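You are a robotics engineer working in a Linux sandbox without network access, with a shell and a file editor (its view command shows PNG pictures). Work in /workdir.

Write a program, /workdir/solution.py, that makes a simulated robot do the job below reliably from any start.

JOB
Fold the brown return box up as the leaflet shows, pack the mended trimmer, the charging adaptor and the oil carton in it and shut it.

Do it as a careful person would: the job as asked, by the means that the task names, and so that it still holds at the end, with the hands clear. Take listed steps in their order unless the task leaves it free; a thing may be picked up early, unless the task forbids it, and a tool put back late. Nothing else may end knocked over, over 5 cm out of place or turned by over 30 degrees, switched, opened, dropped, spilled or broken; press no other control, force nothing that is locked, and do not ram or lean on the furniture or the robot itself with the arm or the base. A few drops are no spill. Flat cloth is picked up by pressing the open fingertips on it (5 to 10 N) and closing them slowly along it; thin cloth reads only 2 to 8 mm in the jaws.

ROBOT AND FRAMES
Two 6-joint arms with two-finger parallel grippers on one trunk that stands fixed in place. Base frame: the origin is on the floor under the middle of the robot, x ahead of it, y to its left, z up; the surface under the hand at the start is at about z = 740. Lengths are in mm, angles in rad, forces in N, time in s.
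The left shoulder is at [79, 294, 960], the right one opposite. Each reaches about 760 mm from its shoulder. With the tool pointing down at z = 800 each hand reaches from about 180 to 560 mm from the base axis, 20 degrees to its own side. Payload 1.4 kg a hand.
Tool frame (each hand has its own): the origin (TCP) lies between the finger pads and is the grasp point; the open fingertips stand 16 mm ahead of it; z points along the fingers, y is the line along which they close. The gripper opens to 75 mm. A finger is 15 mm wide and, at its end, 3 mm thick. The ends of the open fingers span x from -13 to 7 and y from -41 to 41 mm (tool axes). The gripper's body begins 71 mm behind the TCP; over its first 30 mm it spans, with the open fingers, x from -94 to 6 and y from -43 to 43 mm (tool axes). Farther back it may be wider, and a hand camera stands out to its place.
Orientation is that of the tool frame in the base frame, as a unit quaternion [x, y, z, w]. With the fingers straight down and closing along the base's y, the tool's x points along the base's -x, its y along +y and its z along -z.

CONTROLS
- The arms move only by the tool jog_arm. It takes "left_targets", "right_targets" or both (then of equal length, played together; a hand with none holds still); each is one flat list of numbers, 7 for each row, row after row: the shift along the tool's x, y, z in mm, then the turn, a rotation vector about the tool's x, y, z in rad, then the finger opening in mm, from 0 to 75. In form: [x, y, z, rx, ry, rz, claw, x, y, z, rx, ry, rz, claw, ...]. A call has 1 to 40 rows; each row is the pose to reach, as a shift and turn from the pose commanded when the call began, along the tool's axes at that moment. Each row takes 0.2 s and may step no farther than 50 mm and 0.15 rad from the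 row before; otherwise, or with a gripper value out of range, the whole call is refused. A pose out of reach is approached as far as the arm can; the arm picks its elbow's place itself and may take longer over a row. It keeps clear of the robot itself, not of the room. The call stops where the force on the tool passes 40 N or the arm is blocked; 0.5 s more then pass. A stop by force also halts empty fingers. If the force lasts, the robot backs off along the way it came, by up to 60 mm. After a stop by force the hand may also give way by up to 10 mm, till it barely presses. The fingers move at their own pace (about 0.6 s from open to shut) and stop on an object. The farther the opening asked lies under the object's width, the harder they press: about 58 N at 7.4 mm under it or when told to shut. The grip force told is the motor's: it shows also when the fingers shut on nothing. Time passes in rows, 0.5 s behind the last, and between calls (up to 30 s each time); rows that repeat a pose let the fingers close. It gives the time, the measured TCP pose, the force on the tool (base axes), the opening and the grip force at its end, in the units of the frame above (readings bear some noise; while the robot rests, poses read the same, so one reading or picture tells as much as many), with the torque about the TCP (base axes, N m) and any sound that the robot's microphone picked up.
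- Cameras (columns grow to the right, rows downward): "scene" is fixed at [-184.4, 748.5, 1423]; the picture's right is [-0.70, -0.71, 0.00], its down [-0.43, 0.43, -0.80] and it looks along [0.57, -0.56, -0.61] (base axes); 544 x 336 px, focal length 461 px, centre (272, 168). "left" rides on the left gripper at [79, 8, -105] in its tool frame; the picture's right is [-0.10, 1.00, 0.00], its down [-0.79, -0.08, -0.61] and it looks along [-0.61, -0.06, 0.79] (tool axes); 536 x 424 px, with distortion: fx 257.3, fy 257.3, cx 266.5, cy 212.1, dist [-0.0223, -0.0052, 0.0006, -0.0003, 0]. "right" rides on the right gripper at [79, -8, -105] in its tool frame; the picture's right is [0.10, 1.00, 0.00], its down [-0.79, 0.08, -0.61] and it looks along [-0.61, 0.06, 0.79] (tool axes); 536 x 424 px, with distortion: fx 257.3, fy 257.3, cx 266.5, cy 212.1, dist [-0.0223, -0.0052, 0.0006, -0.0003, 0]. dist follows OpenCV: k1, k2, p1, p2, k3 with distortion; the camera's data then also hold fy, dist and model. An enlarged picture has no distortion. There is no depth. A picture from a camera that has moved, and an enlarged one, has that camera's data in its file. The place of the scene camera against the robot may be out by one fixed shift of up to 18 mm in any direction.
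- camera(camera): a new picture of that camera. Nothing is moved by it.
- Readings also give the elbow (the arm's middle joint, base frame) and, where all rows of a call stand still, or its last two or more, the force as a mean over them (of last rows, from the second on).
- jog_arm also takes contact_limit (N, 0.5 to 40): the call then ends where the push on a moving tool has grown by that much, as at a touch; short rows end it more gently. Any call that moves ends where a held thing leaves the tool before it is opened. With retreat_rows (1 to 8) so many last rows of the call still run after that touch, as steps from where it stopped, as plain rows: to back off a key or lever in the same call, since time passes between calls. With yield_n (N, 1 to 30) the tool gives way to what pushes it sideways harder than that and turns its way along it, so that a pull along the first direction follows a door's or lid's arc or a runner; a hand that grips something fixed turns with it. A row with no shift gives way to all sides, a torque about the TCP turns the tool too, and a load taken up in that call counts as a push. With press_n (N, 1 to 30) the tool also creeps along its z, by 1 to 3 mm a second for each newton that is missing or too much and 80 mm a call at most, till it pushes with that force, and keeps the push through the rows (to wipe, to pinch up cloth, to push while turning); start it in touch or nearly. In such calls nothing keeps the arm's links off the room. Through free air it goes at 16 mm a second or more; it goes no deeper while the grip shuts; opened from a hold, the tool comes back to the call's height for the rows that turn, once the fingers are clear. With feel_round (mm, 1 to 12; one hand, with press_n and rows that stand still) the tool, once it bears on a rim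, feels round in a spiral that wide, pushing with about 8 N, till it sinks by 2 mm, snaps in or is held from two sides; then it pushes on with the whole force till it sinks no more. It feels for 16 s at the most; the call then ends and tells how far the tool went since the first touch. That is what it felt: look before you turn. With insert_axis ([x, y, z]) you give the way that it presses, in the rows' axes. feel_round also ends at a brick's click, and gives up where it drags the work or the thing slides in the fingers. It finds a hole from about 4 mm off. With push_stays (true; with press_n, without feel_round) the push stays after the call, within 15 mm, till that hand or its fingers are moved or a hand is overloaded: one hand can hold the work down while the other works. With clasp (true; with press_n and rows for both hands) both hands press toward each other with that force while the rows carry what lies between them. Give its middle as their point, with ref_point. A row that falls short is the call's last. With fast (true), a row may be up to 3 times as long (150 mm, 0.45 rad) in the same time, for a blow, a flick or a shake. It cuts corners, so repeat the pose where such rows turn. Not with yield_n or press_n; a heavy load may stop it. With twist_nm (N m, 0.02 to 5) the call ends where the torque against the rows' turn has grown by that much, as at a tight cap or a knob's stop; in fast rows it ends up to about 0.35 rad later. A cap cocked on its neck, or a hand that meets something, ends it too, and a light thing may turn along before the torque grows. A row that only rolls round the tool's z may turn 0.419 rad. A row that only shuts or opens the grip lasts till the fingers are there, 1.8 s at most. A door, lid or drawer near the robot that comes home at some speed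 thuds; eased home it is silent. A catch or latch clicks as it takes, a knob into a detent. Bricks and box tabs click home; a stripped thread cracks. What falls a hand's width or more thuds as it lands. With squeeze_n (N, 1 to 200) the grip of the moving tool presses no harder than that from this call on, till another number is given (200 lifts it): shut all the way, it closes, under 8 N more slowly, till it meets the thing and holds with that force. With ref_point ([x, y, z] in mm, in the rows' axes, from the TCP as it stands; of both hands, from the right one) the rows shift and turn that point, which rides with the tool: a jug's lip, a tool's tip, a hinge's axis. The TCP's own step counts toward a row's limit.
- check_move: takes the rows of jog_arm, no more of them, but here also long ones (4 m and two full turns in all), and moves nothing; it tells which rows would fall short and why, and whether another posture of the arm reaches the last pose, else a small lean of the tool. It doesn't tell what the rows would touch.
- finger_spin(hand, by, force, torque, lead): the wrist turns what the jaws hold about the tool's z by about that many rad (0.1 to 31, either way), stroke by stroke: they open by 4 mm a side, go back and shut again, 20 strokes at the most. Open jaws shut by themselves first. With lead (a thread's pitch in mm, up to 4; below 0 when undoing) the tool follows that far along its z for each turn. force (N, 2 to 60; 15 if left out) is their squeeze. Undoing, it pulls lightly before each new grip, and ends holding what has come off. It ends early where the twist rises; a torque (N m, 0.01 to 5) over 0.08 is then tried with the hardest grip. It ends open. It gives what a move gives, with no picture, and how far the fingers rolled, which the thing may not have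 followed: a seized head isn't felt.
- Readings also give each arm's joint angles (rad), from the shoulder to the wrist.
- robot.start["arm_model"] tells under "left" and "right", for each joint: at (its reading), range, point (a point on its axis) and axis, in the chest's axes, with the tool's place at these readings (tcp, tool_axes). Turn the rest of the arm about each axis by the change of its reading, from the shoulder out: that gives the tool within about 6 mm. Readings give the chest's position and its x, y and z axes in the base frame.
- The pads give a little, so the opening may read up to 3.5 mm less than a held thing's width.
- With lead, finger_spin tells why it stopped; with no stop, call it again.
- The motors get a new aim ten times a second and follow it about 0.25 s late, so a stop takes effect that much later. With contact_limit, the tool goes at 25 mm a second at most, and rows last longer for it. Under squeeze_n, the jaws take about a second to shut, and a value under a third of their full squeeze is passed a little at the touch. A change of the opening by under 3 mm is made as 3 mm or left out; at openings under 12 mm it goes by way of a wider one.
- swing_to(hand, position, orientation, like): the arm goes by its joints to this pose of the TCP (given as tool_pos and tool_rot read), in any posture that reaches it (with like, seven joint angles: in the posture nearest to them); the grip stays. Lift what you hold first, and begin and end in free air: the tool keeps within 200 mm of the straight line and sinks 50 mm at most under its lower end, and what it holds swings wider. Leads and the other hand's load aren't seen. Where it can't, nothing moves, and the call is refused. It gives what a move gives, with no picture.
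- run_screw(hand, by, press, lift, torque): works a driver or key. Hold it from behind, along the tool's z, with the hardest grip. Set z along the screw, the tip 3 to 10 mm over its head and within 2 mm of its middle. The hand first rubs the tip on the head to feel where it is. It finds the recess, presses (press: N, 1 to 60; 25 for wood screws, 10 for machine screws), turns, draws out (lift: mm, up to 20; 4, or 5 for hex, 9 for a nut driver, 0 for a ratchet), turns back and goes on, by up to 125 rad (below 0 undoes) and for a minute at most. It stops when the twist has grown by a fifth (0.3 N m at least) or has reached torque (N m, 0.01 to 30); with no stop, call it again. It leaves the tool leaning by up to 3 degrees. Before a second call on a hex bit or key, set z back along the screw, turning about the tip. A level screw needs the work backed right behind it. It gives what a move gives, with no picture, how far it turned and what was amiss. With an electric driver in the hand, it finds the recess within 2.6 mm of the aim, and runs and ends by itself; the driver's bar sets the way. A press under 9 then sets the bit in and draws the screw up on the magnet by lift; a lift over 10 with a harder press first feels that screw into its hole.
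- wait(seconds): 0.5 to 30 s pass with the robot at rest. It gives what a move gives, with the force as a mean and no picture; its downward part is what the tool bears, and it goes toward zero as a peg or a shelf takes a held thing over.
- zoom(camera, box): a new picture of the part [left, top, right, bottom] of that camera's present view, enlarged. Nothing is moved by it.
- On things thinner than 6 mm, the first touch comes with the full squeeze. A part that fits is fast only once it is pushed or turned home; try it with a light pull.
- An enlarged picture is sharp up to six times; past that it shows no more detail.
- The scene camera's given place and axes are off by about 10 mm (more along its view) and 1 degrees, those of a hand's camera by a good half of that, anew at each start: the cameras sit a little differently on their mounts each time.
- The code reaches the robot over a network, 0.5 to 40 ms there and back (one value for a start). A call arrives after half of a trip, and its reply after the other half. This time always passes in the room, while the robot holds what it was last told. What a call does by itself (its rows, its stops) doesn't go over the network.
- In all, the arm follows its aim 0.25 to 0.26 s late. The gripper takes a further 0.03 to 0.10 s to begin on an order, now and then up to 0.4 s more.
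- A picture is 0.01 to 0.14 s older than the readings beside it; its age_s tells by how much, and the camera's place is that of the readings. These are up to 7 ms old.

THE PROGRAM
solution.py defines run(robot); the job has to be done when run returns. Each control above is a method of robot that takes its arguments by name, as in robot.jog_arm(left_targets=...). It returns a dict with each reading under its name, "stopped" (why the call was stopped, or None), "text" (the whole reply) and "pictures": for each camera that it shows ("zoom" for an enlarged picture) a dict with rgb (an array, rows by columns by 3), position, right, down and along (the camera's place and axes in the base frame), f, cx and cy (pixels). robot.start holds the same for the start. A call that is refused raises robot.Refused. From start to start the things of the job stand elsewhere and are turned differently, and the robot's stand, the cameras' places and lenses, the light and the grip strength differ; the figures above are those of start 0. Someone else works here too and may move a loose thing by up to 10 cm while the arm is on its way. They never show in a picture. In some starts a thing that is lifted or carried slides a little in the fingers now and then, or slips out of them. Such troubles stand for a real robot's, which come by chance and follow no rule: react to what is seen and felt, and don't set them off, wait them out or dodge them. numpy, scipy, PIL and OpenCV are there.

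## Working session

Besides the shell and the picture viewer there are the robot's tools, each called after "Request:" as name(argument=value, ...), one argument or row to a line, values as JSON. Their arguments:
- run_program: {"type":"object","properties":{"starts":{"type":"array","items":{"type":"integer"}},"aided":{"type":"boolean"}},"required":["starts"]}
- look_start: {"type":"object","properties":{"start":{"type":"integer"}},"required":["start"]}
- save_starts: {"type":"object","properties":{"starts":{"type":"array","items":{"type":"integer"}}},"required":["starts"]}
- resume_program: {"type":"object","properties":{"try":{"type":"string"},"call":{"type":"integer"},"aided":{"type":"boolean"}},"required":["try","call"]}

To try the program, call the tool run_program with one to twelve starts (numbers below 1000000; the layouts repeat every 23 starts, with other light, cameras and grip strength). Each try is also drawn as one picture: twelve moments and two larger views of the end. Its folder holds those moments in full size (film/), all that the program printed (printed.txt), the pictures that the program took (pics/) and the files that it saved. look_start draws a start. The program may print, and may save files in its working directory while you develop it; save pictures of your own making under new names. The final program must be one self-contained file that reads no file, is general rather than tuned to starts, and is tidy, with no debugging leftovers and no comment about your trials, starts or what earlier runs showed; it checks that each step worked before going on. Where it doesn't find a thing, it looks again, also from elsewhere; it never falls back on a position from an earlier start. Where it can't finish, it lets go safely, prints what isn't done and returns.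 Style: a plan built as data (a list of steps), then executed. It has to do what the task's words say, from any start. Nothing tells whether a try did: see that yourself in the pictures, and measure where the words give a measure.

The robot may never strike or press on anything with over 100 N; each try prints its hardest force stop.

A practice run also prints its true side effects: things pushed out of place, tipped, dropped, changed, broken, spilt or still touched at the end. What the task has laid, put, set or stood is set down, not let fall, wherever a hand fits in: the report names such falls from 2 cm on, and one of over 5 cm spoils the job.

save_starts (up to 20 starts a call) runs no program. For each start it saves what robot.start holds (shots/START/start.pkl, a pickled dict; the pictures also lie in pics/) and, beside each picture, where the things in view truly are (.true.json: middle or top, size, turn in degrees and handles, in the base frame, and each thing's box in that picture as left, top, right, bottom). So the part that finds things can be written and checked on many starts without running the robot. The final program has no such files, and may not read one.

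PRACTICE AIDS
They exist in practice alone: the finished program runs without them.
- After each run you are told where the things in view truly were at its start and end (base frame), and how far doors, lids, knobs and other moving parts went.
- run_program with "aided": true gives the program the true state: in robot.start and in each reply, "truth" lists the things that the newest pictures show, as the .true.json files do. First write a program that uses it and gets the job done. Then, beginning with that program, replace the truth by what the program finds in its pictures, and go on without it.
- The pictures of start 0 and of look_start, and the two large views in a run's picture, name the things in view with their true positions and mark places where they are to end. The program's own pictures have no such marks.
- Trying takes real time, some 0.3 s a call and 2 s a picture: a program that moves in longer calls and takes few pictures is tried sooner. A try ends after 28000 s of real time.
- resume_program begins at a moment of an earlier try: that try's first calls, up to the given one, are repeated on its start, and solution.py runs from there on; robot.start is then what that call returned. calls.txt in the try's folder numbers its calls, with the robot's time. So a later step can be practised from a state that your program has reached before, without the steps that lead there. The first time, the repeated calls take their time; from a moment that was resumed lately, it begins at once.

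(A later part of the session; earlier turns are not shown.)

```bash
cd /workdir; cat src/a_geo.py
```

```text
"""Folds the return box up, packs the three things in it and shuts it.

Lengths are in mm, forces in N and angles in degrees unless a name says otherwise. The box frame has its origin on the
table under the middle of the base panel, u (x) towards the far side wall and v (y) towards the lid. A fold angle is 0
when the panel lies flat and 90 when it stands square.
"""
import copy
from collections import namedtuple
from itertools import product
import cv2
import numpy as np
from scipy.spatial.distance import cdist
from scipy.spatial.transform import Rotation
SECTION('Geometry')
EU,EV,UP=np.eye(3)
DOWN=np.diag([-1.,1,-1])
TABLE=740.
CARD=2.6
def sin(degrees): return np.sin(np.radians(degrees))
def cos(degrees): return np.cos(np.radians(degrees))
def unit(v):
    v=np.asarray(v,float); return v/np.linalg.norm(v,axis=-1,keepdims=True)
def turn(vector):
    """The rotation matrix of a rotation vector in degrees."""
    return cv2.Rodrigues(np.radians(np.asarray(vector,float)))[0]
def rx(degrees): return turn(EU*degrees)
def ry(degrees): return turn(EV*degrees)
def rz(degrees): return turn(UP*degrees)
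def pose(position,R=np.eye(3)):
    T=np.eye(4); T[:3,:3]=R; T[:3,3]=position; return T
def inv(T): return pose(-T[:3,:3].T@T[:3,3],T[:3,:3].T)
def xf(T,points): return np.asarray(points,float)@T[:3,:3].T+T[:3,3]
def twist(T):
    """A pose as a shift and a rotation vector."""
    return np.r_[T[:3,3],Rotation.from_matrix(T[:3,:3]).as_rotvec(degrees=True)]
def untwist(x): return pose(x[:3],turn(x[3:6]))
def shifted(T,d): return pose(T[:3,3]+d,T[:3,:3])
def between(A,B,t): return A@untwist(twist(inv(A)@B)*t)
def about(point,R): return pose(point-R@point,R)
def on_table(x,y,yaw): return pose([x,y,TABLE],rz(yaw))
def place_of(T):
    """The x, y and yaw of a pose."""
    return np.array([T[0,3],T[1,3],np.degrees(np.arctan2(T[1,0]-T[0,1],T[0,0]+T[1,1]))])
def frame(z,y):
    z=unit(z); y=unit(y-z*(z@y)); return np.c_[np.cross(y,z),y,z]
def lattice(*axes): return np.array(list(product(*axes)),float)
def inside(polygon,points):
    a,b,q=polygon[None],np.roll(polygon,-1,0)[None],points[:,None]; crosses=(a[...,1]>q[...,1])!=(b[...,1]>q[...,1])
    x=a[...,0]+(q[...,1]-a[...,1])*(b[...,0]-a[...,0])/np.where(crosses,b[...,1]-a[...,1],1)
    return (crosses&(q[...,0]<x)).sum(1)%2==1
class Trouble(Exception):
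    """A step did not go as it should."""
SECTION('The blank and the things to pack')
Panel=namedtuple('Panel','parent pivot axis outline')
def make_panels():
    def mirrored(*half): return np.array([*half,*[(-u,v) for u,v in half[::-1]]],float)
    panels={'base':Panel(None,None,None,mirrored((101.5,-86.7),(101.5,86.7))),
        'front':Panel('base',-86.7*EV,-EU,mirrored((102.1,-137.7),(102.1,-86.7))),
        'top':Panel('front',-137.7*EV,-EU,mirrored((99.1,-144.4),(99.1,-137.7))),
        'inner':Panel('top',-144.4*EV,-EU,mirrored((39.8,-193.2),(40.8,-196.1),(70.7,-196.1),(71.7,-193.2),(96.4,-193.2),(99.1,-144.4))),
        'back':Panel('base',86.7*EV,EU,mirrored((101.5,86.7),(101.5,137.6))),
        'lid':Panel('back',137.6*EV,EU,mirrored((98.2,137.6),(98.2,301))),
        'flap':Panel('lid',301*EV,EU,mirrored((92.2,301),(80.4,343.3)))}
    wall=[(101.5,-83.2),(153,-83.2),(153,83.2),(101.5,83.2)]
    front_ear=[(105.6,-142.9),(141.2,-142.9),(151.1,-122.7),(151.1,-83.2),(105.6,-83.2)]
    back_ear=[(105.6,83.2),(151.1,83.2),(151.1,121.4),(141.2,141.6),(105.6,141.6)]
    wing=[(98.2,144),(110.6,149.1),(121,159),(131.3,174.5),(140,191.8),(140,277.5),(98.2,294.2)]
    for side,sign in (('near',-1),('far',1)):
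        for name,parent,pivot,axis,outline in ((side,'base',sign*101.5*EU,-sign*EV,wall),(side+' front ear',side,-83.2*EV,-EU,front_ear),(side+' back ear',side,83.2*EV,EU,back_ear),(side+' wing','lid',sign*97.5*EU,-sign*EV,wing)):
            panels[name]=Panel(parent,pivot,axis,(np.array(outline)*[sign,1])[::sign])
    return panels
PANELS=make_panels()
NAMES=list(PANELS)
SLOTS=[np.array([(a,-82.5),(a,-77),(b,-77),(b,-82.5)]) for a,b in ((38,74.1),(-74.1,-38))]
def family(name):
    """A panel and all that hang on it."""
    return [name]+[n for child,panel in PANELS.items() if panel.parent==name for n in family(child)]
def panel_poses(angles):
    poses={'base':pose(UP*CARD/2)}
    for name in NAMES[1:]:
        panel=PANELS[name]; poses[name]=poses[panel.parent]@about(panel.pivot,turn(panel.axis*angles.get(name,0.)))
    return poses
def panel_grid(outline,pitch=11.):
    points=lattice(*[np.linspace(a,b,int((b-a)/pitch)+2) for a,b in zip(outline.min(0)+.5,outline.max(0)-.5)],[0])
    return points[inside(outline,points[:,:2])]
GRID={name:panel_grid(panel.outline) for name,panel in PANELS.items()}
def card_points(angles,skip=(),above=8.):
    points=np.concatenate([np.zeros((0,3))]+[xf(T,GRID[name]) for name,T in panel_poses(angles).items() if name not in skip]); return points[points[:,2]>above]
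Item=namedtuple('Item','size chamfer pins slot')
ITEMS={'trimmer':Item((127,33,24),7,0,-2),'adaptor':Item((50,38,25),1,18,-60),'oil carton':Item((72,28,24),0,0,54)}
def item_corners(name,T):
    half=np.divide(ITEMS[name].size,2); signs=lattice(*[(-1,1)]*3)
    return xf(T,np.concatenate([signs*(half-ITEMS[name].chamfer*(1-axis)) for axis in np.eye(3)])+UP*half[2])
def item_points(name,T):
    length,width,height=ITEMS[name].size
    return xf(T,lattice(*[np.linspace(-d/2,d/2,int(d/12)+2) for d in (length+2*ITEMS[name].pins,width)],(0,height)))
SECTION('The arms')
HANDS=('left','right')
OTHER={'left':'right','right':'left'}
SHOULDER={'left':np.array([60.,300,960]),'right':np.array([60.,-300,960])}
JOINT_MIN=np.array([-147.8,-88,2,-88,2,-118])
JOINT_MAX=np.array([147.8,118,175,88,178,118])
JOINT_SIGN=np.array([1,1,1,1,-1,1])
STIFFNESS=np.array([80.,80,80,10,10,10])
UPPER_ARM,FOREARM=264.,252.3
Posture=namedtuple('Posture','joints reach points axes')
def cross(a,b): return np.array([a[1]*b[2]-a[2]*b[1],a[2]*b[0]-a[0]*b[2],a[0]*b[1]-a[1]*b[0]])
def posture(hand,T):
    """The joint angles for the tool at T, the reach to spare, and a point on and the direction of each joint's axis."""
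    R=T[:3,:3]; z=R[:,2]; base=SHOULDER[hand]; wrist=T[:3,3]+R@[-44,0,-166.3]-base
    yaw=np.arctan2(wrist[1],wrist[0]); out=np.array([np.cos(yaw),np.sin(yaw),0]); across=np.array([-out[1],out[0],0])
    link=unit(z-across*(z@across)); knuckle=wrist-74*link; r,height=knuckle@out-20,knuckle[2]; span=np.hypot(r,height)
    upper=np.arctan2(height,r)+np.arccos(np.clip((UPPER_ARM**2+span**2-FOREARM**2)/(2*UPPER_ARM*span),-1,1))
    elbow=UPPER_ARM*np.array([np.cos(upper),np.sin(upper)]); fore=np.arctan2(height-elbow[1],r-elbow[0])-.2402
    pitch=(np.arctan2(link[2],link@out)+1.5*np.pi)%(2*np.pi)-1.5*np.pi; fifth=cross(across,link)
    joints=[yaw,np.pi/2-upper,upper-fore,fore-pitch,np.pi/2+np.arcsin(np.clip(z@across,-1,1)),np.arctan2(cross(fifth,R[:,0])@z,fifth@R[:,0])]
    points=base+np.array([0*UP,20*out,out*(20+elbow[0])+UP*elbow[1],knuckle,wrist,wrist])
    return Posture(np.degrees(joints),UPPER_ARM+FOREARM-span,points,np.array([UP,across,across,across,fifth,z]))
def joint_room(arm): return np.minimum(arm.joints-JOINT_MIN,JOINT_MAX-arm.joints)[[0,1,3,4,5]].min()
def bend(hand,T,by):
    """The tool's pose when the joints are turned by these angles."""
    arm=posture(hand,T)
    for point,axis,angle in list(zip(arm.points,arm.axes,by))[::-1]: T=about(point,turn(axis*angle))@T
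    return T
def lever(hand,T,at):
    arm=posture(hand,T); return np.cross(arm.axes,xf(T,at)-arm.points)
def loaded(hand,T,force,at):
    """The command under which the soft arm stands at T and pushes with this force at a point of the tool."""
    return bend(hand,T,np.degrees(lever(hand,T,at)@force/1000/STIFFNESS))
def compliance(hand,T,at):
    """How far a point of the tool gives, in mm for each N."""
    J=lever(hand,T,at); return (J.T/STIFFNESS)@J/1000
LINKS=[('finger a',(0,2,12),(-8,10,-50),3),('finger b',(0,2,12),(-8,10,-50),3),('finger a',(-2,28,-55),(-99,19,-52),3),('finger b',(-2,28,-55),(-99,19,-52),3),
    ('tool',(-98,59,-74),(5,62,-74),3),('tool',(-98,-59,-74),(5,-62,-74),3),('tool',(-46,0,-100),(-43,0,-186),30),('tool',(99,0,-129),(-20,0,-118),4),
    ('wrist',(-4,0,-14),(74,0,4),30),('wrist',(-18,-7,-39),(70,0,-25),31),('forearm',(-4,-4,9),(-2,6,10),44),('forearm',(-25,0,0),(-35,7,-240),31),('upper arm',(5,0,0),(0,0,-264),47)]
def capsules(arm,T,width):
    """The arm as capsules: rows of start, end and radius."""
    _,shoulder,elbow,knuckle,wrist,_=arm.points; across=arm.axes[1]; mirror=T*[1,-1,1,1]
    frames={'tool':T,'finger a':shifted(T,T[:3,1]*width/2),'finger b':shifted(mirror,mirror[:3,1]*width/2),'wrist':pose(wrist,np.c_[-arm.axes[4],across,unit(wrist-knuckle)])}
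    for name,start,end in (('forearm',elbow,knuckle),('upper arm',shoulder,elbow)):
        along=unit(end-start); frames[name]=pose(end,np.array([cross(across,along),across,along]).T)
    return np.array([(*xf(frames[name],(a,b)).ravel(),radius) for name,a,b,radius in LINKS])
def hand_bulk(T,width):
    """Capsules that fill out the gripper's body, its camera and the backs of its fingers."""
    rows=np.array([(-80,y,-86,-8,y,-86,15) for y in (36,-36,0)]+[(82,-10,-118,82,10,-118,22)]+[(-4,k*(width/2+2),12,-55,k*(width/2+8),-46,3) for k in (1,-1)])
    return np.c_[xf(T,rows[:,:3]),xf(T,rows[:,3:6]),rows[:,6]]
def arm_gap(a,b):
    """The least distance between two sets of capsules."""
    a,b=a[...,:,None,:],b[...,None,:,:]; d,e,r=a[...,3:6]-a[...,:3],b[...,3:6]-b[...,:3],a[...,:3]-b[...,:3]
    dd,ee,de,dr,er=[(p*q).sum(-1) for p,q in ((d,d),(e,e),(d,e),(d,r),(e,r))]
    s=np.clip((de*er-dr*ee)/(dd*ee-de*de+1e-6),0,1); t=np.clip((de*s+er)/ee,0,1); s=np.clip((de*t-dr)/dd,0,1)
    return (np.linalg.norm(r+d*s[...,None]-e*t[...,None],axis=-1)-a[...,6]-b[...,6]).min()
def point_gap(caps,points):
    if not len(points): return 99.
    start,d=caps[:,:3],caps[:,3:6]-caps[:,:3]; dd=(d*d).sum(1); along=points@d.T-(start*d).sum(1); t=np.clip(along/dd,0,1)
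    square=(points*points).sum(1)[:,None]-2*points@start.T+(start*start).sum(1)-2*t*along+t*t*dd
    return (np.sqrt(np.maximum(square.min(0),0))-caps[:,6]).min()
def trunk_gap(caps):
    """The least distance of the hand and wrist from the robot's deck and shoulders."""
    caps=caps[:-2]; t=np.linspace(0,1,6)[:,None,None]; x,y,z=np.moveaxis(caps[:,:3]*(1-t)+caps[:,3:6]*t,-1,0)
    d=np.stack([x-163,np.maximum(z-888,780-z),np.abs(y)-434]); deck=np.linalg.norm(np.maximum(d,0),axis=0)+np.minimum(d.max(0),0)
    shoulder=np.sqrt((x-60)**2+(np.abs(y)-300)**2+np.maximum(z-980,0)**2)-61
    return (np.minimum(deck,shoulder)-caps[:,6]).min()
```

```bash
cd /workdir; cat src/b_see.py
```

```text
SECTION('Seeing')
def camera_axes(right,down,along):
    u,_,v=np.linalg.svd(np.c_[right,down,along]); return u@v
MOUNT={hand:pose([79,8*s,-105],camera_axes((-.097*s,.9953,0),(-.787,-.0767*s,-.6121),(-.6093,-.0594*s,.7908))) for hand,s in zip(HANDS,(1,-1))}
class View:
    """A hand camera's picture, its colours balanced on the table top. The mask marks what the robot hides."""
    def __init__(self,picture,cast=None):
        rgb=np.asarray(picture['rgb'],np.float32); self.size=np.array(rgb.shape[1::-1]); self.mask=np.zeros(rgb.shape[:2],np.uint8)
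        self.focal=np.array([picture['f'],picture.get('fy',picture['f'])]); self.centre=np.array([picture['cx'],picture['cy']])-.5; self.dist=picture.get('dist',np.zeros(5))
        self.cast=self.find_cast(rgb,cast); balanced=rgb/np.exp(np.float32([self.cast[0],0,self.cast[1]]))
        self.light=rgb.mean(-1); self.brown=balanced@np.float32([1,-.3,-.7]); soft=cv2.GaussianBlur(balanced,(0,0),1.)+3
        self.red,self.blue=np.log(soft[...,0]/soft[...,1]),np.log(soft[...,2]/soft[...,1]); self.lit=np.clip((soft[...,1]-14)/22,0,1)
        self.card=np.clip((soft@np.float32([1,-.3,-.7])/soft[...,1]-.22)/.12,-1,1)*self.lit; self.table=(np.hypot(self.red,self.blue)<.11)&(self.lit>.5)
    @staticmethod
    def find_cast(rgb,known):
        """The table's colour: the peak of the chroma histogram that has the card's peak beside it."""
        pixels=cv2.GaussianBlur(rgb,(0,0),1.5)[::2,::2]; pixels=pixels[(pixels.mean(-1)>35)&(pixels.max(-1)<250)]+1
        bins=np.arange(-.4,.7,.01),np.arange(-.7,.2,.01); counts=np.histogram2d(*np.log(pixels[:,::2]/pixels[:,1:2]).T,bins=bins)[0]
        counts=np.sqrt(cv2.GaussianBlur(counts,(0,0),2)); score=counts+np.roll(counts,(-33,12),(0,1))
        centre,radius=((-.08,-.25),.16) if known is None else (known,.05); casts=lattice(bins[0][:-1]+.005,bins[1][:-1]+.005)
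        return casts[np.where(np.linalg.norm(casts-centre,axis=1)>radius,-1,score.ravel()).argmax()]
    def project(self,points):
        """Pixels of points in the camera's frame."""
        x,y=np.moveaxis(points[...,:2]/np.maximum(points[...,2:],1e-3),-1,0); k1,k2,p1,p2,k3=self.dist; r2=np.minimum(x*x+y*y,3); k=1+r2*(k1+r2*(k2+r2*k3))
        return np.clip(np.stack([x*k+2*p1*x*y+p2*(r2+2*x*x),y*k+p1*(r2+2*y*y)+2*p2*x*y],-1)*self.focal+self.centre,-4000,4000)
    def onto(self,camera,pixels,height):
        """Where the sight lines through these pixels meet a level plane."""
        q=(pixels-self.centre)/self.focal; one=np.ones((len(q),1))
        for _ in range(4): q=q-(self.project(np.c_[q,one])-pixels)/self.focal
        rays=np.c_[q,one]@camera[:3,:3].T; return camera[:3,3]+rays*((height-camera[2,3])/np.minimum(rays[:,2:],-1e-3))
    def shows(self,pixels,margin=3): return ((pixels>margin)&(pixels<self.size-1-margin)).all(-1)&(self.at(self.mask,pixels)==0)
    def at(self,image,pixels):
        q=np.clip(np.round(pixels),0,self.size-1).astype(int); return image[q[...,1],q[...,0]]
    def fill(self,hulls,grow=0):
        """The pixels covered by the convex hulls of these point sets in the camera's frame."""
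        image=np.zeros_like(self.mask)
        for points in hulls:
            points=points[points[:,2]>5]
            if len(points)>2: cv2.fillConvexPoly(image,cv2.convexHull((self.project(points)*8).astype(np.int32)),1,shift=3)
        return cv2.dilate(image,cv2.getStructuringElement(cv2.MORPH_ELLIPSE,(2*grow+1,2*grow+1))) if grow else image
    def find_edges(self,image,pixels,normals,radius,either=False,along=1.2):
        """How far along each normal the image drops (or, with either, steps), and how strongly."""
        tangents=normals[:,::-1]*[-1,1]; line=normals[:,None]*np.arange(-radius-4,radius+4.1,.5)[:,None]; profile=0
        for k in range(-2,3):
            q=((pixels+tangents*k*along)[:,None]+line).astype(np.float32)
            profile=profile+cv2.remap(image,q[...,0],q[...,1],cv2.INTER_LINEAR,borderMode=cv2.BORDER_REPLICATE)/5
        k=np.arange(-8,9)*.5; kernel=-k*np.exp(-k*k/2.42); kernel/=kernel[kernel>0].sum()
        step=cv2.filter2D(profile,-1,kernel[None].astype(np.float32))[:,8:-8]; size=np.abs(step)
        strength=np.where(np.reshape(either,(-1,1)),size,step)/(cv2.dilate(np.abs(profile),np.ones((1,13),np.uint8))[:,8:-8]+4)
        d=np.arange(-radius,radius+.1,.5); rows=np.arange(len(pixels)); i=(strength*np.exp(-(d/radius)**2/2.42)).argmax(1); found=(i>0)&(i<len(d)-1); i=np.clip(i,1,len(d)-2)
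        for _ in range(2): i=np.clip(i-1+np.argmax([size[rows,i+j] for j in (-1,0,1)],0),1,len(d)-2)
        a,b,c=[size[rows,i+j] for j in (-1,0,1)]
        return d[i]+.5*np.clip((a-c)/np.minimum(2*(a-2*b+c),-1e-6),-.5,.5),np.where(found&(strength[rows,i]>.1),strength[rows,i],0)
def solve(residuals,x,mean,prior,weights,scale):
    """Robust Gauss-Newton with a Gaussian prior: the estimate, its residuals and its covariance."""
    information=np.linalg.inv(prior)
    for _ in range(3):
        r=residuals(x); J=np.stack([(residuals(x+e)-r)/.02 for e in np.eye(len(x))*.02],1); w=weights/(1+(r/scale)**2)**2
        H=J.T@(J*w[:,None])+information; x=x-np.linalg.solve(H,J.T@(w*r)+information@(x-mean))
    return x,residuals(x),np.linalg.inv(H)
FINGER=np.array([(7,0,16),(-4,0,16),(7,3,16),(-4,3,16),(7,7.5,-12),(-28,7.5,-16),(-28,0,-16),(7,0,-66),(9,26,-66),(-58,0,-48),(-58,26,-50),(-58,0,-66)])
PALM=np.array([(x,y,z) for x in (-94,9) for y in (-52,52) for z in (-50 if x<0 else -64,-101)])
TIP_LINES=[((6.5,2.3,14.5),(6.5,6.2,-8),9),((6.5,7.4,-12.5),(6.5,13.2,-26),4),((6.5,.3,15.9),(6.5,1.9,15.9),3),((4.5,-.3,16.3),(-3.5,-.3,16.3),4),((-6,-.3,14.6),(-16,-.3,3),5)]
def hand_hulls(width): return [(FINGER+EV*width/2)*[1,s,1] for s in (-1,1)]+[PALM]
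def fit_mount(view,mount):
    """The camera's pose on the tool from the outline of the open fingertips, and the share of that outline that fits."""
    points=np.concatenate([np.linspace(a,b,n) for a,b,n in TIP_LINES])+38.2*EV; lines=np.array([unit(np.subtract(b,a)) for a,b,n in TIP_LINES for _ in range(n)])
    side=np.repeat([-1,1],len(points)); flip=np.c_[side**2,side,side**2]; points,lines=np.r_[points,points]*flip,np.r_[lines,lines]*flip
    def outline(x):
        T=inv(mount@untwist(x)); p=view.project(xf(T,points)); n=unit(view.project(xf(T,points+lines))-p)[:,::-1]*[1,-1]
        return p,n*np.sign(((p-view.project(xf(T,flip*[2,40.5,-8])))*n).sum(1))[:,None]
    def residuals(x): return ((view.project(xf(inv(mount@untwist(x)),points))-found)*n).sum(1)
    x=zero=np.zeros(6); p,n=outline(x); shifts=np.arange(-45,46); log=np.log(cv2.GaussianBlur(view.light,(0,0),1.)+8); q=np.round(p).astype(int)[:,:,None,None]
    slope=sum(cv2.Sobel(log,-1,1-k,k)[q[:,1]+shifts[:,None],q[:,0]+shifts]/8*n[:,k,None,None] for k in (0,1))
    a,b=[np.clip(slope[side==s],-.08,.08).mean(0).astype(np.float32) for s in (-1,1)]
    i=np.unravel_index((a+cv2.dilate(b,np.ones((13,31),np.uint8))).argmax(),a.shape)
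    j=np.unravel_index((b-9*((np.abs(shifts-shifts[i[0]])[:,None]>6)|(np.abs(shifts-shifts[i[1]])>15))).argmax(),b.shape)
    found=p+np.where(side[:,None]<0,shifts[[i[1],i[0]]],shifts[[j[1],j[0]]]); prior=np.diag([6,6,6,.4,.4,.8])**2; x,r,_=solve(residuals,x,zero,prior,4.*side**2,100)
    for radius in (3,2,1.5):
        p,n=outline(x); off,strength=view.find_edges(cv2.GaussianBlur(view.light,(0,0),.6),p,-n,radius); found=p-n*off[:,None]
        x,r,_=solve(residuals,x,zero,prior,(strength>0)*6.,radius/2)
    good=(strength>0)&(np.abs(r)<.8); return mount@untwist(x),min(good[side==s].mean() for s in (-1,1))
def make_edges(pitch=5.):
    """Samples along all outlines: panel, point, outward normal, and the panel that folds there (0 at a cut edge)."""
    rows=[]
    for index,outline in [(i,PANELS[n].outline) for i,n in enumerate(NAMES)]+[(0,slot) for slot in SLOTS]:
        for a,b in zip(outline,np.roll(outline,-1,0)):
            length=np.linalg.norm(b-a); along=(b-a)/length; normal=along[::-1]*[1,-1]; count=round((length-2)/pitch)
            for point in a+along*(1+(length-2)*(np.arange(count)[:,None]+.5)/max(count,1)):
                beside=[i for i,n in enumerate(NAMES) if i!=index and inside(PANELS[n].outline,(point+normal*.6)[None])[0]]
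                rows.append((index,*point,0,*normal,0,max(index,*beside) if beside else 0))
    rows=np.array(rows); return rows[:,0].astype(int),rows[:,1:4],rows[:,4:7],rows[:,7].astype(int)
EDGE_PANEL,EDGE_POINT,EDGE_NORMAL,EDGE_FOLD=make_edges()
def card_in_line(poses,eye,points,own,beyond=False):
    """Which sight lines from the eye meet another panel before their points (or, with beyond, at or past them)."""
    met=np.zeros(len(points),bool)
    for i,(name,T) in enumerate(poses.items()):
        e,p=xf(inv(T),eye),xf(inv(T),points); drop=e[2]-p[:,2]; s=e[2]/np.where(np.abs(drop)<1e-6,1e-6,drop); past=(s-1)*np.linalg.norm(p-e,axis=1)
        crossing=(past>-4 if beyond else (past<-1.5)&(s>0))&(own!=i)&~met
        if crossing.any(): met[crossing]=inside(PANELS[name].outline,(e+(p[crossing]-e)*s[crossing,None])[:,:2])
    return met
class Edges:
    """The edges of the named panels that the box does not hide from an eye, in the box frame."""
    def __init__(self,angles,eye,names=NAMES):
        poses=panel_poses(angles); fold=np.array([angles.get(n,0.) for n in NAMES])[EDGE_FOLD]
        index=np.flatnonzero(np.isin(EDGE_PANEL,[NAMES.index(n) for n in names])&((EDGE_FOLD==0)|(fold>25)&(fold<135))); own,fold=EDGE_PANEL[index],fold[index]
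        T=np.array(list(poses.values()))[own]; normals=np.einsum('nij,nj->ni',T[:,:3,:3],EDGE_NORMAL[index])
        sight=unit(eye-self.placed(T,EDGE_POINT[index])); face=np.sign((sight*T[:,:3,2]).sum(1))
        cut_seen=((sight*normals).sum(1)>.25)&(fold==0); cut_lit=cut_seen&(normals[:,2]>.55)
        local=EDGE_POINT[index]+np.outer(np.where(cut_lit,-face,face),UP*CARD/2)-EDGE_NORMAL[index]*((face>0)*np.tan(np.radians(fold/2))*CARD/2)[:,None]
        points=self.placed(T,local); inward=np.where(cut_lit[:,None],T[:,:3,2]*face[:,None],-normals)
        seen=~(card_in_line(poses,eye,points,own)|card_in_line(poses,eye,points+inward*2.5,own))
        self.own,self.local,self.points,self.inward=own[seen],local[seen],points[seen],inward[seen]; self.along=np.cross(T[:,:3,2],normals)[seen]
        self.outward=unit(np.cross(self.along,sight[seen])); facing=(self.outward*self.inward).sum(1); self.outward*=-np.sign(facing)[:,None]; self.grazing=np.abs(facing)<.12
        self.on_card=card_in_line(poses,eye,self.points+self.outward*2.5,self.own,beyond=True); self.either=self.on_card&~(cut_seen&~cut_lit)[seen]
    @staticmethod
    def placed(T,local): return np.einsum('nij,nj->ni',T[:,:3,:3],local)+T[:,:3,3]
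    def moved(self,angles,rows): return self.placed(np.array(list(panel_poses(angles).values()))[self.own[rows]],self.local[rows])
    def match(self,view,camera,radius):
        """The samples in view, their normals in the picture, where the picture has them, and how much each counts."""
        T=inv(camera); p=view.project(xf(T,self.points)); t=view.project(xf(T,self.points+self.along))-p; length=np.linalg.norm(t,axis=1)+1e-9
        n=t[:,::-1]*[1,-1]/length[:,None]; n*=np.sign(((view.project(xf(T,self.points+self.outward))-p)*n).sum(1))[:,None]
        shown=view.shows(p,4)&(view.at(view.mask,p+n*.6*radius)==0)&(view.at(view.mask,p-n*.6*radius)==0)
        rows=np.flatnonzero(shown&(xf(T,self.points)[:,2]>25)&(length>.1)&~self.grazing); p,n=p[rows],n[rows]
        off,strength=view.find_edges(view.brown,p,n,radius,self.either[rows],2.) if len(rows) else np.zeros((2,0))
        return rows,n,p+n*off[:,None],np.minimum(strength/.35,1),np.minimum(length[rows]*1.25,1)
def search_box(view,camera,angles,names,span,step,yaws,pull=0.):
    """The shift and turn of the box in its own frame at which its outline best parts card from table."""
    edges=Edges(angles,camera[:3,3],names); rim=~edges.on_card; points,out=edges.points[rim][::2],edges.outward[rim][::2]*(2+step*.6)
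    core=card_points(angles,set(NAMES)-set(names),0)[::9]; weights=np.r_[np.ones(len(points)),-np.ones(len(points)),np.full(len(core),.5)]
    points=np.r_[points-out,points+out,core]; shifts=lattice(*[np.arange(-span,span+1,step)]*2,[0]); T=inv(camera); best=(-np.inf,None)
    for yaw in yaws:
        seen=xf(T,points@rz(yaw).T)+(shifts@T[:3,:3].T)[:,None]; p=view.project(seen)
        score=(view.at(view.card,p)*(view.shows(p)&(seen[...,2]>25)))@weights-pull*(np.linalg.norm(shifts,axis=1)+3*abs(yaw))
        if score.max()>best[0]: best=(score.max(),pose(shifts[score.argmax()],rz(yaw)))
    return best[1]
Sighting=namedtuple('Sighting','step covariance angles good share')
def fit_box(view,camera,prior,angles,radii,names=NAMES,free=()):
    """Fits the edges to the picture: a step of the camera in the box frame, and the free fold angles."""
    x=mean=np.r_[np.zeros(6),[angles.get(n,0.) for n in free]]; spread=np.eye(len(x))*9.; spread[:6,:6]=prior
    def folds(x): return {**angles,**dict(zip(free,x[6:]))}
    def residuals(x): return ((view.project(xf(inv(camera@untwist(x)),edges.moved(folds(x),rows) if free else edges.points[rows]))-found)*normals).sum(1)
    for radius in radii:
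        now=camera@untwist(x); edges=Edges(folds(x),now[:3,3],names); rows,normals,found,strength,size=edges.match(view,now,radius)
        if len(rows)<8: return Sighting(np.zeros(6),prior,angles,0,0.)
        rim=~edges.on_card[rows]; x,r,covariance=solve(residuals,x,mean,spread,strength*size*np.where(rim,1,.3)/(radius/4+.5)**2,radius/2)
    good=(strength>0)&(np.abs(r)<1.4); weight=np.where(rim,1,.25)
    return Sighting(x[:6],covariance[:6,:6],folds(x),int(good.sum()),good@weight/weight.sum())
def scan_fold(view,camera,angles,name,low,high):
    """The fold angle in this range at which a panel's edges and outline best agree with the picture."""
    moving=family(name); T=inv(camera); trials=np.arange(low,high+.1,2.); scores=[]
    def cover(angles,names):
        poses=panel_poses(angles); return view.fill([xf(T@poses[n],EDGE_POINT[EDGE_PANEL==NAMES.index(n)]) for n in names])
    evidence=view.card*(view.mask==0)*(cover(angles,set(NAMES)-set(moving))==0)
    for angle in trials:
        trial={**angles,name:angle}; edges=Edges(trial,camera[:3,3],moving); rows,_,found,strength,size=edges.match(view,camera,2.5)
        off=np.linalg.norm(found-view.project(xf(T,edges.points[rows])),axis=1); scores.append((np.minimum(strength*1.4,1)*np.exp(-off**2/8)-.25)@size+(evidence*cover(trial,moving)).sum()/80)
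    return float(trials[np.argmax(scores)])
def item_pixels(view,name):
    """The pixels of a thing's own colour, and all that may belong to it."""
    light=cv2.GaussianBlur(view.light,(0,0),1.); table=view.table&(view.mask==0)
    ground=(cv2.blur(light*table,(91,91))+1e-3*np.median(light))/(cv2.blur(table.astype(np.float32),(91,91))+1e-3)
    white=(view.red>.07)&(view.red<.34)&(view.blue>-.02)&(view.blue<.3)&(light>.75*ground); blue=view.blue>.45; green=(view.red<-.3)&~blue
    own,rest={'trimmer':(blue,white|(light<.45*ground)),'adaptor':(white&(light>1.1*ground),white),'oil carton':(green,view.red<-.14)}[name]
    return own&(view.mask==0),own|rest
def find_item(view,camera,name,allowed):
    """A thing's pose on the table from its outline, and how well the outline fits."""
    own,whole=item_pixels(view,name); length,width,height=ITEMS[name].size; T=inv(camera); best=(None,0.)
    count,labels,stats,_=cv2.connectedComponentsWithStats(cv2.morphologyEx(own.astype(np.uint8),cv2.MORPH_CLOSE,np.ones((7,7),np.uint8)))
    evidence=np.where(whole,1.,-1.).astype(np.float32)*(view.mask==0)
    def cover(place): return view.fill([xf(T,item_corners(name,on_table(*place)))])
    for label in np.argsort(-stats[1:,4])[:7]+1:
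        blob=np.argwhere(labels==label)[:,::-1]; points=view.onto(camera,blob.astype(float),TABLE+.7*height)
        centre,(a,b),yaw=cv2.minAreaRect(points[:,:2].astype(np.float32))
        if not (.45*length<max(a,b)<length+45 and .5*width<min(a,b)<width+40 and allowed(np.array(centre))): continue
        hull=np.zeros_like(view.mask); cv2.fillConvexPoly(hull,cv2.convexHull(blob),1); votes=np.maximum(evidence,2.*hull-1); fits=[]
        for start in (yaw,yaw+90) if name=='adaptor' else (yaw+90*(b>a),):
            place=np.array([*centre,start]); score=(votes*cover(place)).sum()
            for size in (8,8,4,4,2,2,1):
                for move in np.r_[np.eye(3),-np.eye(3)]*size:
                    trial=place+rz(place[2])@move; value=(votes*cover(trial)).sum()
                    if value>score: place,score=trial,value
            fits.append((score,*place))
        score,*place=max(fits); covered=cover(place); ring=cv2.dilate(covered,np.ones((11,11),np.uint8))-cv2.dilate(covered,np.ones((3,3),np.uint8))
        corners=view.project(xf(T,item_corners(name,on_table(*place)))); area=max(cv2.contourArea(cv2.convexHull(corners.astype(np.float32))),covered.sum())
        quality=score/area-(ring*(own|(view.blue>.45)&(view.mask==0))).sum()/max(ring.sum(),1)*1.5
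        if quality>best[1]: best=(on_table(*place),quality)
    return best
TABLE_X,TABLE_Y=np.arange(100,900,5.),np.arange(-600,700,5.)
def from_above(view,camera,*images):
    """Which cells of the table's plane are in view, and the images at these cells."""
    seen=xf(inv(camera),np.stack(np.meshgrid(TABLE_X,TABLE_Y,TABLE,indexing='ij'),-1)[:,:,0]); p=view.project(seen); shown=view.shows(p)&(seen[...,2]>50)
    return shown,*[view.at(image,p) for image in images]
def find_leaflet(view,camera):
    """The ends of the leaflet's foot: the straight line at which the table gives way to white. None if it is not seen."""
    shown,red,blue,light,table=from_above(view,camera,view.red,view.blue,view.light,view.table)
    white=shown&(red>.06)&(red<.34)&(blue>-.04)&(light>1.25*np.roll(light,3,0)); foot=white&np.roll(shown&table,3,0)&(TABLE_X>450)[:,None]
    columns=np.flatnonzero(foot.any(0)); points=np.c_[TABLE_X[foot.argmax(0)[columns]],TABLE_Y[columns]]; best=points[:0]
    for slope in np.arange(-.5,.5,.01):
        level=points@[1,-slope]; near=np.abs(level[:,None]-level)<5
        if len(points) and near.sum(1).max()>len(best): best=points[near[near.sum(1).argmax()]]
    if len(best)<25: return None
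    line=np.polyfit(best[:,1],best[:,0],1); low,high=np.percentile(best[:,1],(2,98)); ends=np.array([min(low-8,high-410),max(high+8,low+410)])
    return np.c_[np.polyval(line,ends)-3,ends]
class Tracker:
    """A Kalman filter over the box's place and each arm's error: joint offsets, a shift, and a rest that fades as it moves."""
    REST=np.array([1.5,1.5,1.2,.5,.5,.35])
    ARM=np.r_[.7,1,1,3,2,3,6,6,5,REST]
    FIRST={'left':3,'right':18}
    ANCHOR={'left':pose([380,100,790],DOWN),'right':pose([380,-100,790],DOWN)}
    def __init__(self):
        self.x=np.zeros(33); self.P=np.diag(np.r_[30,30,5,self.ARM,self.ARM]**2); self.last={}
    def box(self): return on_table(*self.x[:3])
    def set_box(self,T,mm,degrees):
        self.x[:3]=place_of(T); self.P[:3]=0; self.P[:,:3]=0; self.loosen(mm,degrees)
    def loosen(self,mm,degrees): self.P[:3,:3]+=np.diag([mm,mm,degrees])**2
    def true(self,hand,T,x=None):
        """Where the tool truly is when it reads T."""
        error=(self.x if x is None else x)[self.FIRST[hand]:]; anchor=self.ANCHOR[hand]; T=bend(hand,T,error[:6]); drift=(bend(hand,anchor,error[:6])-anchor)[:3,3]
        return pose(T[:3,3]-drift+error[6:9]+error[9:12],turn(error[12:15])@T[:3,:3])
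    def reading(self,hand,wanted):
        """What the tool reads when it truly is at the wanted pose."""
        T=wanted
        for _ in range(3):
            true=self.true(hand,T); T=pose(T[:3,3]+wanted[:3,3]-true[:3,3],wanted[:3,:3]@true[:3,:3].T@T[:3,:3])
        return T
    def fade(self,hand,T):
        if hand in self.last:
            d=twist(inv(self.last[hand])@T); kept=np.exp(-np.linalg.norm([*d[:3]/250,*d[3:]/70,.08])); rest=slice(self.FIRST[hand]+9,self.FIRST[hand]+15)
            self.x[rest]*=kept; self.P[rest]*=kept; self.P[:,rest]*=kept; self.P[rest,rest]+=np.diag(self.REST**2*(1-kept**2))
        self.last[hand]=T
    def predict(self,hand,T,mount):
        """The camera's pose in the box frame, its Jacobian and its covariance."""
        def camera(x): return inv(on_table(*x[:3]))@self.true(hand,T,x)@mount
        now=camera(self.x); J=np.zeros((6,33))
        for i in (0,1,2,*range(self.FIRST[hand],self.FIRST[hand]+15)): J[:,i]=twist(inv(now)@camera(self.x+np.eye(33)[i]*.05))/.05
        return now,J,J@self.P@J.T
    def update(self,J,prior,sighting):
        gain=self.P@J.T@np.linalg.inv(prior); self.x=self.x+gain@sighting.step; self.P=self.P-gain@(prior-sighting.covariance)@gain.T
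```

```bash
cd /workdir; cat src/c_cell.py
```

```text
SECTION('Moving and looking')
TIP=(1.5,0,16)
class Way(namedtuple('Way','T width force at',defaults=(None,TIP))):
    """A waypoint in the box frame: the tool's pose, the opening, and the force that a point of the tool exerts."""
    def moved(self,d): return self._replace(T=shifted(self.T,d))
    def raised(self,height): return self.moved(UP*height).pushing(None)
    def pushing(self,force): return self._replace(force=force)
    def opened(self,width): return self._replace(width=width)
    def point(self): return xf(self.T,self.at)
def placed(point,R,at=TIP): return pose(point-R@np.asarray(at,float),R)
def lowest(tilt):
    """The x of the fingertip's corner that is lowest when the tool is tilted."""
    return 1.5 if tilt==0 else 7 if tilt>0 else -4
Option=namedtuple('Option','hand ways cost grip')
Choice=namedtuple('Choice','work helper spare')
Rating=namedtuple('Rating','room caps option')
PARK={'left':[pose([290,400,930],rz(15)@DOWN),pose([200,520,960],rz(50)@DOWN)],'right':[pose([300,-290,930],DOWN),pose([240,-400,960],rz(-30)@DOWN)]}
class Cell:
    """The robot, and what it knows of the box and of the things round it."""
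    def __init__(self,robot):
        self.robot=robot; self.reply=robot.start; self.tracker=Tracker(); self.mounts={}; self.casts={}; self.views={}; self.clicks=0
        self.commanded={hand:self.reading(hand) for hand in HANDS}; self.opening={hand:75. for hand in HANDS}
        self.angles=dict.fromkeys(NAMES[1:],0.); self.items={}; self.packed={}; self.leaflet=np.zeros((0,3)); self.table_edge=0.; self.table=np.zeros((len(TABLE_X),len(TABLE_Y)),bool)
    def reading(self,hand): return pose(self.reply[hand+'_tool_pos'],Rotation.from_quat(self.reply[hand+'_tool_rot']).as_matrix())
    def box(self): return self.tracker.box()
    def true(self,hand): return self.tracker.true(hand,self.reading(hand))
    def width(self,hand): return self.reply[hand+'_width']
    def lag(self,hand,way): return way.point()-xf(inv(self.box())@self.true(hand),way.at)
    def wait(self,seconds): self.reply=self.robot.wait(seconds=seconds)
    def command(self,hand,way):
        T=self.tracker.reading(hand,self.box()@way.T)
        return T if way.force is None else loaded(hand,T,self.box()[:3,:3]@way.force,way.at)
    def play(self,goals,step=40.,swivel=8.,rest=0,**options):
        """Plays lists of (pose, opening) for each hand together. False if the robot stopped short."""
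        rows={hand:[] for hand in goals}; last=dict(self.commanded)
        for targets in zip(*goals.values()):
            d=np.array([twist(inv(last[hand])@T) for hand,(T,_) in zip(goals,targets)])
            count=int(max(np.linalg.norm(d[:,:3],axis=1).max()/step,np.linalg.norm(d[:,3:],axis=1).max()/swivel))+1
            for hand,(T,width) in zip(goals,targets):
                rows[hand]+=[(between(last[hand],T,(i+1)/count),width) for i in range(count)]; last[hand]=T
        rows={hand:r+r[-1:]*rest for hand,r in rows.items()}
        for first in range(0,len(rows[next(iter(rows))]),40):
            part={hand:r[first:first+40] for hand,r in rows.items()}
            for hand in part:
                steps=[(twist(inv(self.commanded[hand])@T),width) for T,width in part[hand]]
                options[hand+'_targets']=[float(x) for d,width in steps for x in (*d[:3],*np.radians(d[3:]),np.clip(width,0,75))]
            self.reply=self.robot.jog_arm(**options); self.clicks+=self.reply['text'].count('click')
            for hand in part: self.commanded[hand],self.opening[hand]=part[hand][-1]
            if self.reply['stopped'] or 'out of reach' in self.reply['text']:
                self.commanded.update({hand:self.reading(hand) for hand in (HANDS if self.reply['stopped'] else part)})
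                return False
        return True
    def slipped(self): return 'left the tool' in (self.reply['stopped'] or '')
    def move(self,hand,*ways,**options): return self.play({hand:[(self.command(hand,way),way.width) for way in ways]},**options)
    def go(self,hand,*ways,**options):
        """Moves an empty hand through the ways, and insists on getting there."""
        for way in ways:
            if not (self.move(hand,way,**options) or self.move(hand,way,**options) or np.linalg.norm(self.lag(hand,way))<15): raise Trouble('the %s hand is held up'%hand)
    def settle(self,hand,way,within=1.,axes=(1,1,1)):
        """Moves there and takes out the arm's lag. Returns the offset that this takes."""
        offset=np.zeros(3); self.go(hand,way,rest=1)
        for _ in range(3):
            lag=self.lag(hand,way)*axes
            if np.linalg.norm(lag)<within: break
            offset+=lag; self.move(hand,way.moved(offset),rest=1)
        return offset
    def follow(self,hand,ways,push=(0,0,0),most=11.,within=3.5,**options):
        """Leads the soft arm through the ways, pushing harder where it lags. Returns the last push."""
        push=np.array(push,float); R=self.box()[:3,:3]
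        for way in ways:
            for _ in range(3):
                if not self.move(hand,way.pushing(push+(0 if way.force is None else way.force)),rest=1,**options):
                    if self.slipped(): continue
                    raise Trouble('the %s hand is blocked'%hand)
                lag=self.lag(hand,way); size=np.linalg.norm(lag)+1e-9
                push+=R.T@np.linalg.solve(compliance(hand,self.reading(hand),way.at)+.3*np.eye(3),R@lag)*max(0,1-1/size); push*=most/max(most,np.linalg.norm(push))
                if size<within: break
        return push
    def back_off(self,hand,lift=60):
        T=self.reading(hand); width=min(self.width(hand)+20,75)
        for goal in (T,shifted(T,UP*lift/3),shifted(T,UP*lift)): self.play({hand:[(goal,width)]},step=20,rest=1)
    def things(self,skip=()):
        items={**self.items,**{name:self.box()@T for name,T in self.packed.items()}}
        return np.concatenate([self.leaflet]+[item_points(name,T) for name,T in items.items() if name not in skip])
    def obstacles(self,skip=()): return np.r_[xf(self.box(),card_points(self.angles,skip)),self.things(skip)]
    def room(self,hand,T,width,points):
        """The least room that an arm has to spare at T, in mm, and its capsules."""
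        arm=posture(hand,T); caps=capsules(arm,T,width); limit=min(3*joint_room(arm),arm.reach)
        if limit<0: return limit-20,caps
        body=np.r_[hand_bulk(T,width),caps]; high=np.r_[body[:4],caps[4:]]; floor=(np.minimum(high[:,2],high[:,5])-high[:,6]).min()-TABLE
        tips=[x-self.table_edge-8 for x,_,z in xf(T,[(0,-width/2,16),(0,width/2,16)]) if z<TABLE+7]
        return min(3*joint_room(arm)-15,arm.reach-8,trunk_gap(caps)-8,floor-6,point_gap(body,points)-6,*tips),caps
    def rate(self,option,points):
        box=self.box(); room,swept=99.,[]
        for way in option.ways:
            T=box@way.T; spare,caps=self.room(option.hand,T,way.width,points); room=min(room,spare); swept.append(caps)
            if room<-15: break
            if way.force is not None:
                T=loaded(option.hand,T,box[:3,:3]@way.force,way.at); arm=posture(option.hand,T); swept.append(capsules(arm,T,way.width))
                room=min(room,3*min(joint_room(arm),arm.reach)-9,trunk_gap(swept[-1])-12)
        return Rating(min(room,25),np.array(swept),option)
    def ranked(self,options,points,keep=12):
        """The ratings of the best options, by spare room less cost."""
        best=[]
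        for option in sorted(options,key=lambda o:o.cost):
            if len(best)>=keep and 25-option.cost<=best[keep-1].room-best[keep-1].option.cost: break
            rating=self.rate(option,points)
            if rating.room>-8: best=sorted(best+[rating],key=lambda r:r.option.cost-r.room)
        return best[:keep]
    def parked(self): return [Option(hand,[Way(inv(self.box())@T,75)],2.*i,None) for hand in HANDS for i,T in enumerate(PARK[hand])]
    def choose(self,work,helpers=None,skip=(),helper_skip=()):
        """The best pair of an option for the working hand and one for the other hand, which is parked if it has no task."""
        helpers=self.parked() if helpers is None else helpers
        ratings=self.ranked(work,self.obstacles(skip)); points=self.obstacles(helper_skip); best,choice=-np.inf,None
        partners={hand:self.ranked([o for o in helpers if o.hand!=hand],points,60) for hand in {r.option.hand for r in ratings}}
        for a in ratings:
            for b in partners[a.option.hand]:
                cost=a.option.cost+b.option.cost
                if min(a.room,b.room)-cost>best:
                    room=min(a.room,b.room,arm_gap(a.caps[:,None],b.caps[None])-10)
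                    if room>-8 and room-cost>best: best,choice=room-cost,Choice(a.option,b.option,room)
        if choice is None: raise Trouble('the arms do not reach there')
        return choice
    def travel(self,ways,step=45.):
        """Takes the hands through free air to their ways, by the first route that has room."""
        points=self.obstacles(); start=dict(self.commanded); goal={**start,**{hand:self.command(hand,way) for hand,way in ways.items()}}; best=(-np.inf,None)
        routes=[[goal]]+[[{**start,hand:goal[hand]},goal] for hand in ways]+[[{**start,hand:T},{**goal,hand:T},goal] for hand in ways for T in PARK[hand]]
        for lift,route in product((0,50,110),routes):
            path={hand:[start[hand]] for hand in HANDS}
            for a,b in zip([start]+route,route):
                turns={hand:(posture(hand,b[hand]).joints-posture(hand,a[hand]).joints)*JOINT_SIGN for hand in HANDS}; count=int(np.abs(list(turns.values())).max()/6)+4
                for hand,t in product(HANDS,np.arange(1,count+1)/count):
                    T=bend(hand,a[hand],turns[hand]*t) if t<1 else b[hand]; height=a[hand][2,3]*(1-t)+b[hand][2,3]*t+lift*(a[hand] is not b[hand])*min(1,4*t,4*(1-t))
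                    path[hand].append(shifted(T,UP*max(height-T[2,3],0)))
            rooms=[]
            for poses in zip(*path.values()):
                (left,caps),(right,other_caps)=[self.room(hand,T,75 if hand in ways else self.opening[hand],points) for hand,T in zip(HANDS,poses)]; rooms.append((left,right,arm_gap(caps,other_caps)-10))
            rooms=np.array(rooms); spare=(rooms-np.minimum(np.minimum(rooms[0],rooms[-1])-3,10)).min()
            if spare>best[0]: best=(spare,path)
            if spare>=0: break
        if best[0]<-14: raise Trouble('there is no free way for the arms')
        if not self.play({hand:[(T,way.width) for T in best[1][hand][1:]] for hand,way in ways.items()},step=step,rest=1):
            if any(np.linalg.norm(self.lag(hand,way))>20 for hand,way in ways.items()): raise Trouble('an arm was stopped on its way')
    def camera(self,hand): return self.true(hand)@self.mounts.get(hand,MOUNT[hand])
    def view(self,hand):
        """A new picture from a hand, with what the robot hides masked."""
        view=View(self.robot.camera(camera=hand)['pictures'][hand],self.casts.get(hand)); self.tracker.fade(hand,self.reading(hand))
        if hand not in self.mounts and self.width(hand)>72:
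            mount,share=fit_mount(view,MOUNT[hand])
            if share>.85: self.mounts[hand]=mount
        T=inv(self.camera(hand)); other=self.true(OTHER[hand]); width=self.width(OTHER[hand]); cube=lattice(*[(-.8,.8)]*3)
        links=[np.r_[c[:3]+cube*c[6],c[3:6]+cube*c[6]] for c in capsules(posture(OTHER[hand],other),other,width)[6:]]+[xf(other,hull) for hull in hand_hulls(width)]
        view.mask=view.fill([xf(T@self.true(hand),hull) for hull in hand_hulls(self.width(hand))],5)|view.fill([xf(T,link) for link in links],10)
        self.views[hand]=view; return view
    def sight(self,hand,angles,names=NAMES,free=(),search=None,widest=30):
        """Fits the box to a hand's last picture, after a coarse search if asked. Returns the tracker as it would be then."""
        view=self.views[hand]; tracker=copy.deepcopy(self.tracker); arm=hand,self.reading(hand),self.mounts.get(hand,MOUNT[hand])
        if search:
            span,step,yaws=search; moved=tracker.box()@search_box(view,inv(tracker.box())@self.camera(hand),angles,names,span,step,yaws,.15)
            tracker.x[:3]=place_of(moved); tracker.loosen(step,step/3)
        camera,J,prior=tracker.predict(*arm); radius=np.clip(2.6*np.sqrt(np.trace(prior[:3,:3])),6,widest)
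        sighting=fit_box(view,camera,prior,angles,[r for r in (30,22,16,10,6,3,2.5) if r<=radius],names,free); tracker.update(J,prior,sighting)
        return tracker,sighting
    def look(self,hand,folds=None,far=False):
        """Finds the box, and measures the folds {name: (low, high)}, in a new picture. False if the picture does not fit."""
        folds=folds or {}; self.view(hand); self.tracker.loosen(2,.5); unknown={n for name in folds for n in family(name)}; names=[n for n in NAMES if n not in unknown]
        best=None
        for search in [None,(25,5,range(-8,9,2)),(130,10,range(-24,25,4))]+[(240,12,range(-44,45,4))]*far:
            tracker,sighting=self.sight(hand,self.angles,names,search=search)
            if best is None or sighting.good*sighting.share>1.15*best[1].good*best[1].share: best=tracker,sighting
            if best[1].good>=40 and best[1].share>.75: break
        tracker,sighting=best
        if sighting.good<25 or sighting.share<.5: return False
        self.casts.setdefault(hand,self.views[hand].cast); self.tracker=tracker; camera=inv(self.box())@self.camera(hand)
        for name in list(folds)*min(len(folds),2): self.angles[name]=scan_fold(self.views[hand],camera,self.angles,name,*folds[name])
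        if folds: self.angles=self.sight(hand,self.angles,free=list(folds),widest=3)[1].angles
        return True
    def viewpoints(self,hand,target,height=130):
        """Options for a hand to look at a point of the box frame from above."""
        options=[]
        for yaw,tilt,rise in product(range(-180,180,30),(0,15,30),(0,60)):
            R=rz(yaw)@DOWN@ry(-tilt); aim=unit(R@MOUNT[hand][:3,:3]@[0,-.3,1]); eye=target+aim*(height+rise+110)/aim[2]
            options.append(Option(hand,[Way(placed(eye,R,MOUNT[hand][:3,3]),75)],tilt*.4+rise*.05+abs(yaw)*.03,(yaw,tilt,rise)))
        return options
    def locate(self,hand,folds=None):
        """Looks for the box from where the hand is and, failing that, from higher up."""
        if self.look(hand,folds): return
        start=Way(inv(self.box())@self.true(hand),self.opening[hand])
        for rating in self.ranked(self.viewpoints(hand,40*EV,170),self.obstacles())[:9:4]:
            self.travel({hand:rating.option.ways[0]})
            if self.look(hand,folds,far=True):
                self.travel({hand:start}); return
        raise Trouble('the box is not to be seen')
    def bears(self,points):
        """Which points of the base frame lie where the table top has been seen."""
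        i,j=[np.clip(np.searchsorted(axis,points[...,k]),0,len(axis)-1) for k,axis in enumerate((TABLE_X,TABLE_Y))]; return self.table[i,j]
    def before_leaflet(self,points):
        """How far points of the base frame lie in front of the plane of the leaflet."""
        start,top,end=self.leaflet[[0,15,-16]]; return (points-start)@unit(np.cross(top-start,end-start))
    def spot(self,view,camera,name):
        """A thing's pose in a picture, and the quality of the fit."""
        return find_item(view,camera,name,lambda point:self.bears(point) and self.before_leaflet(np.r_[point,TABLE])>-10)
    def supposing(self,place,**angles):
        """A copy to plan with, in which the box lies elsewhere or is folded otherwise."""
        other=copy.copy(self); other.tracker=copy.deepcopy(self.tracker); other.tracker.x[:3]=place; other.angles={**self.angles,**angles}
        return other
```

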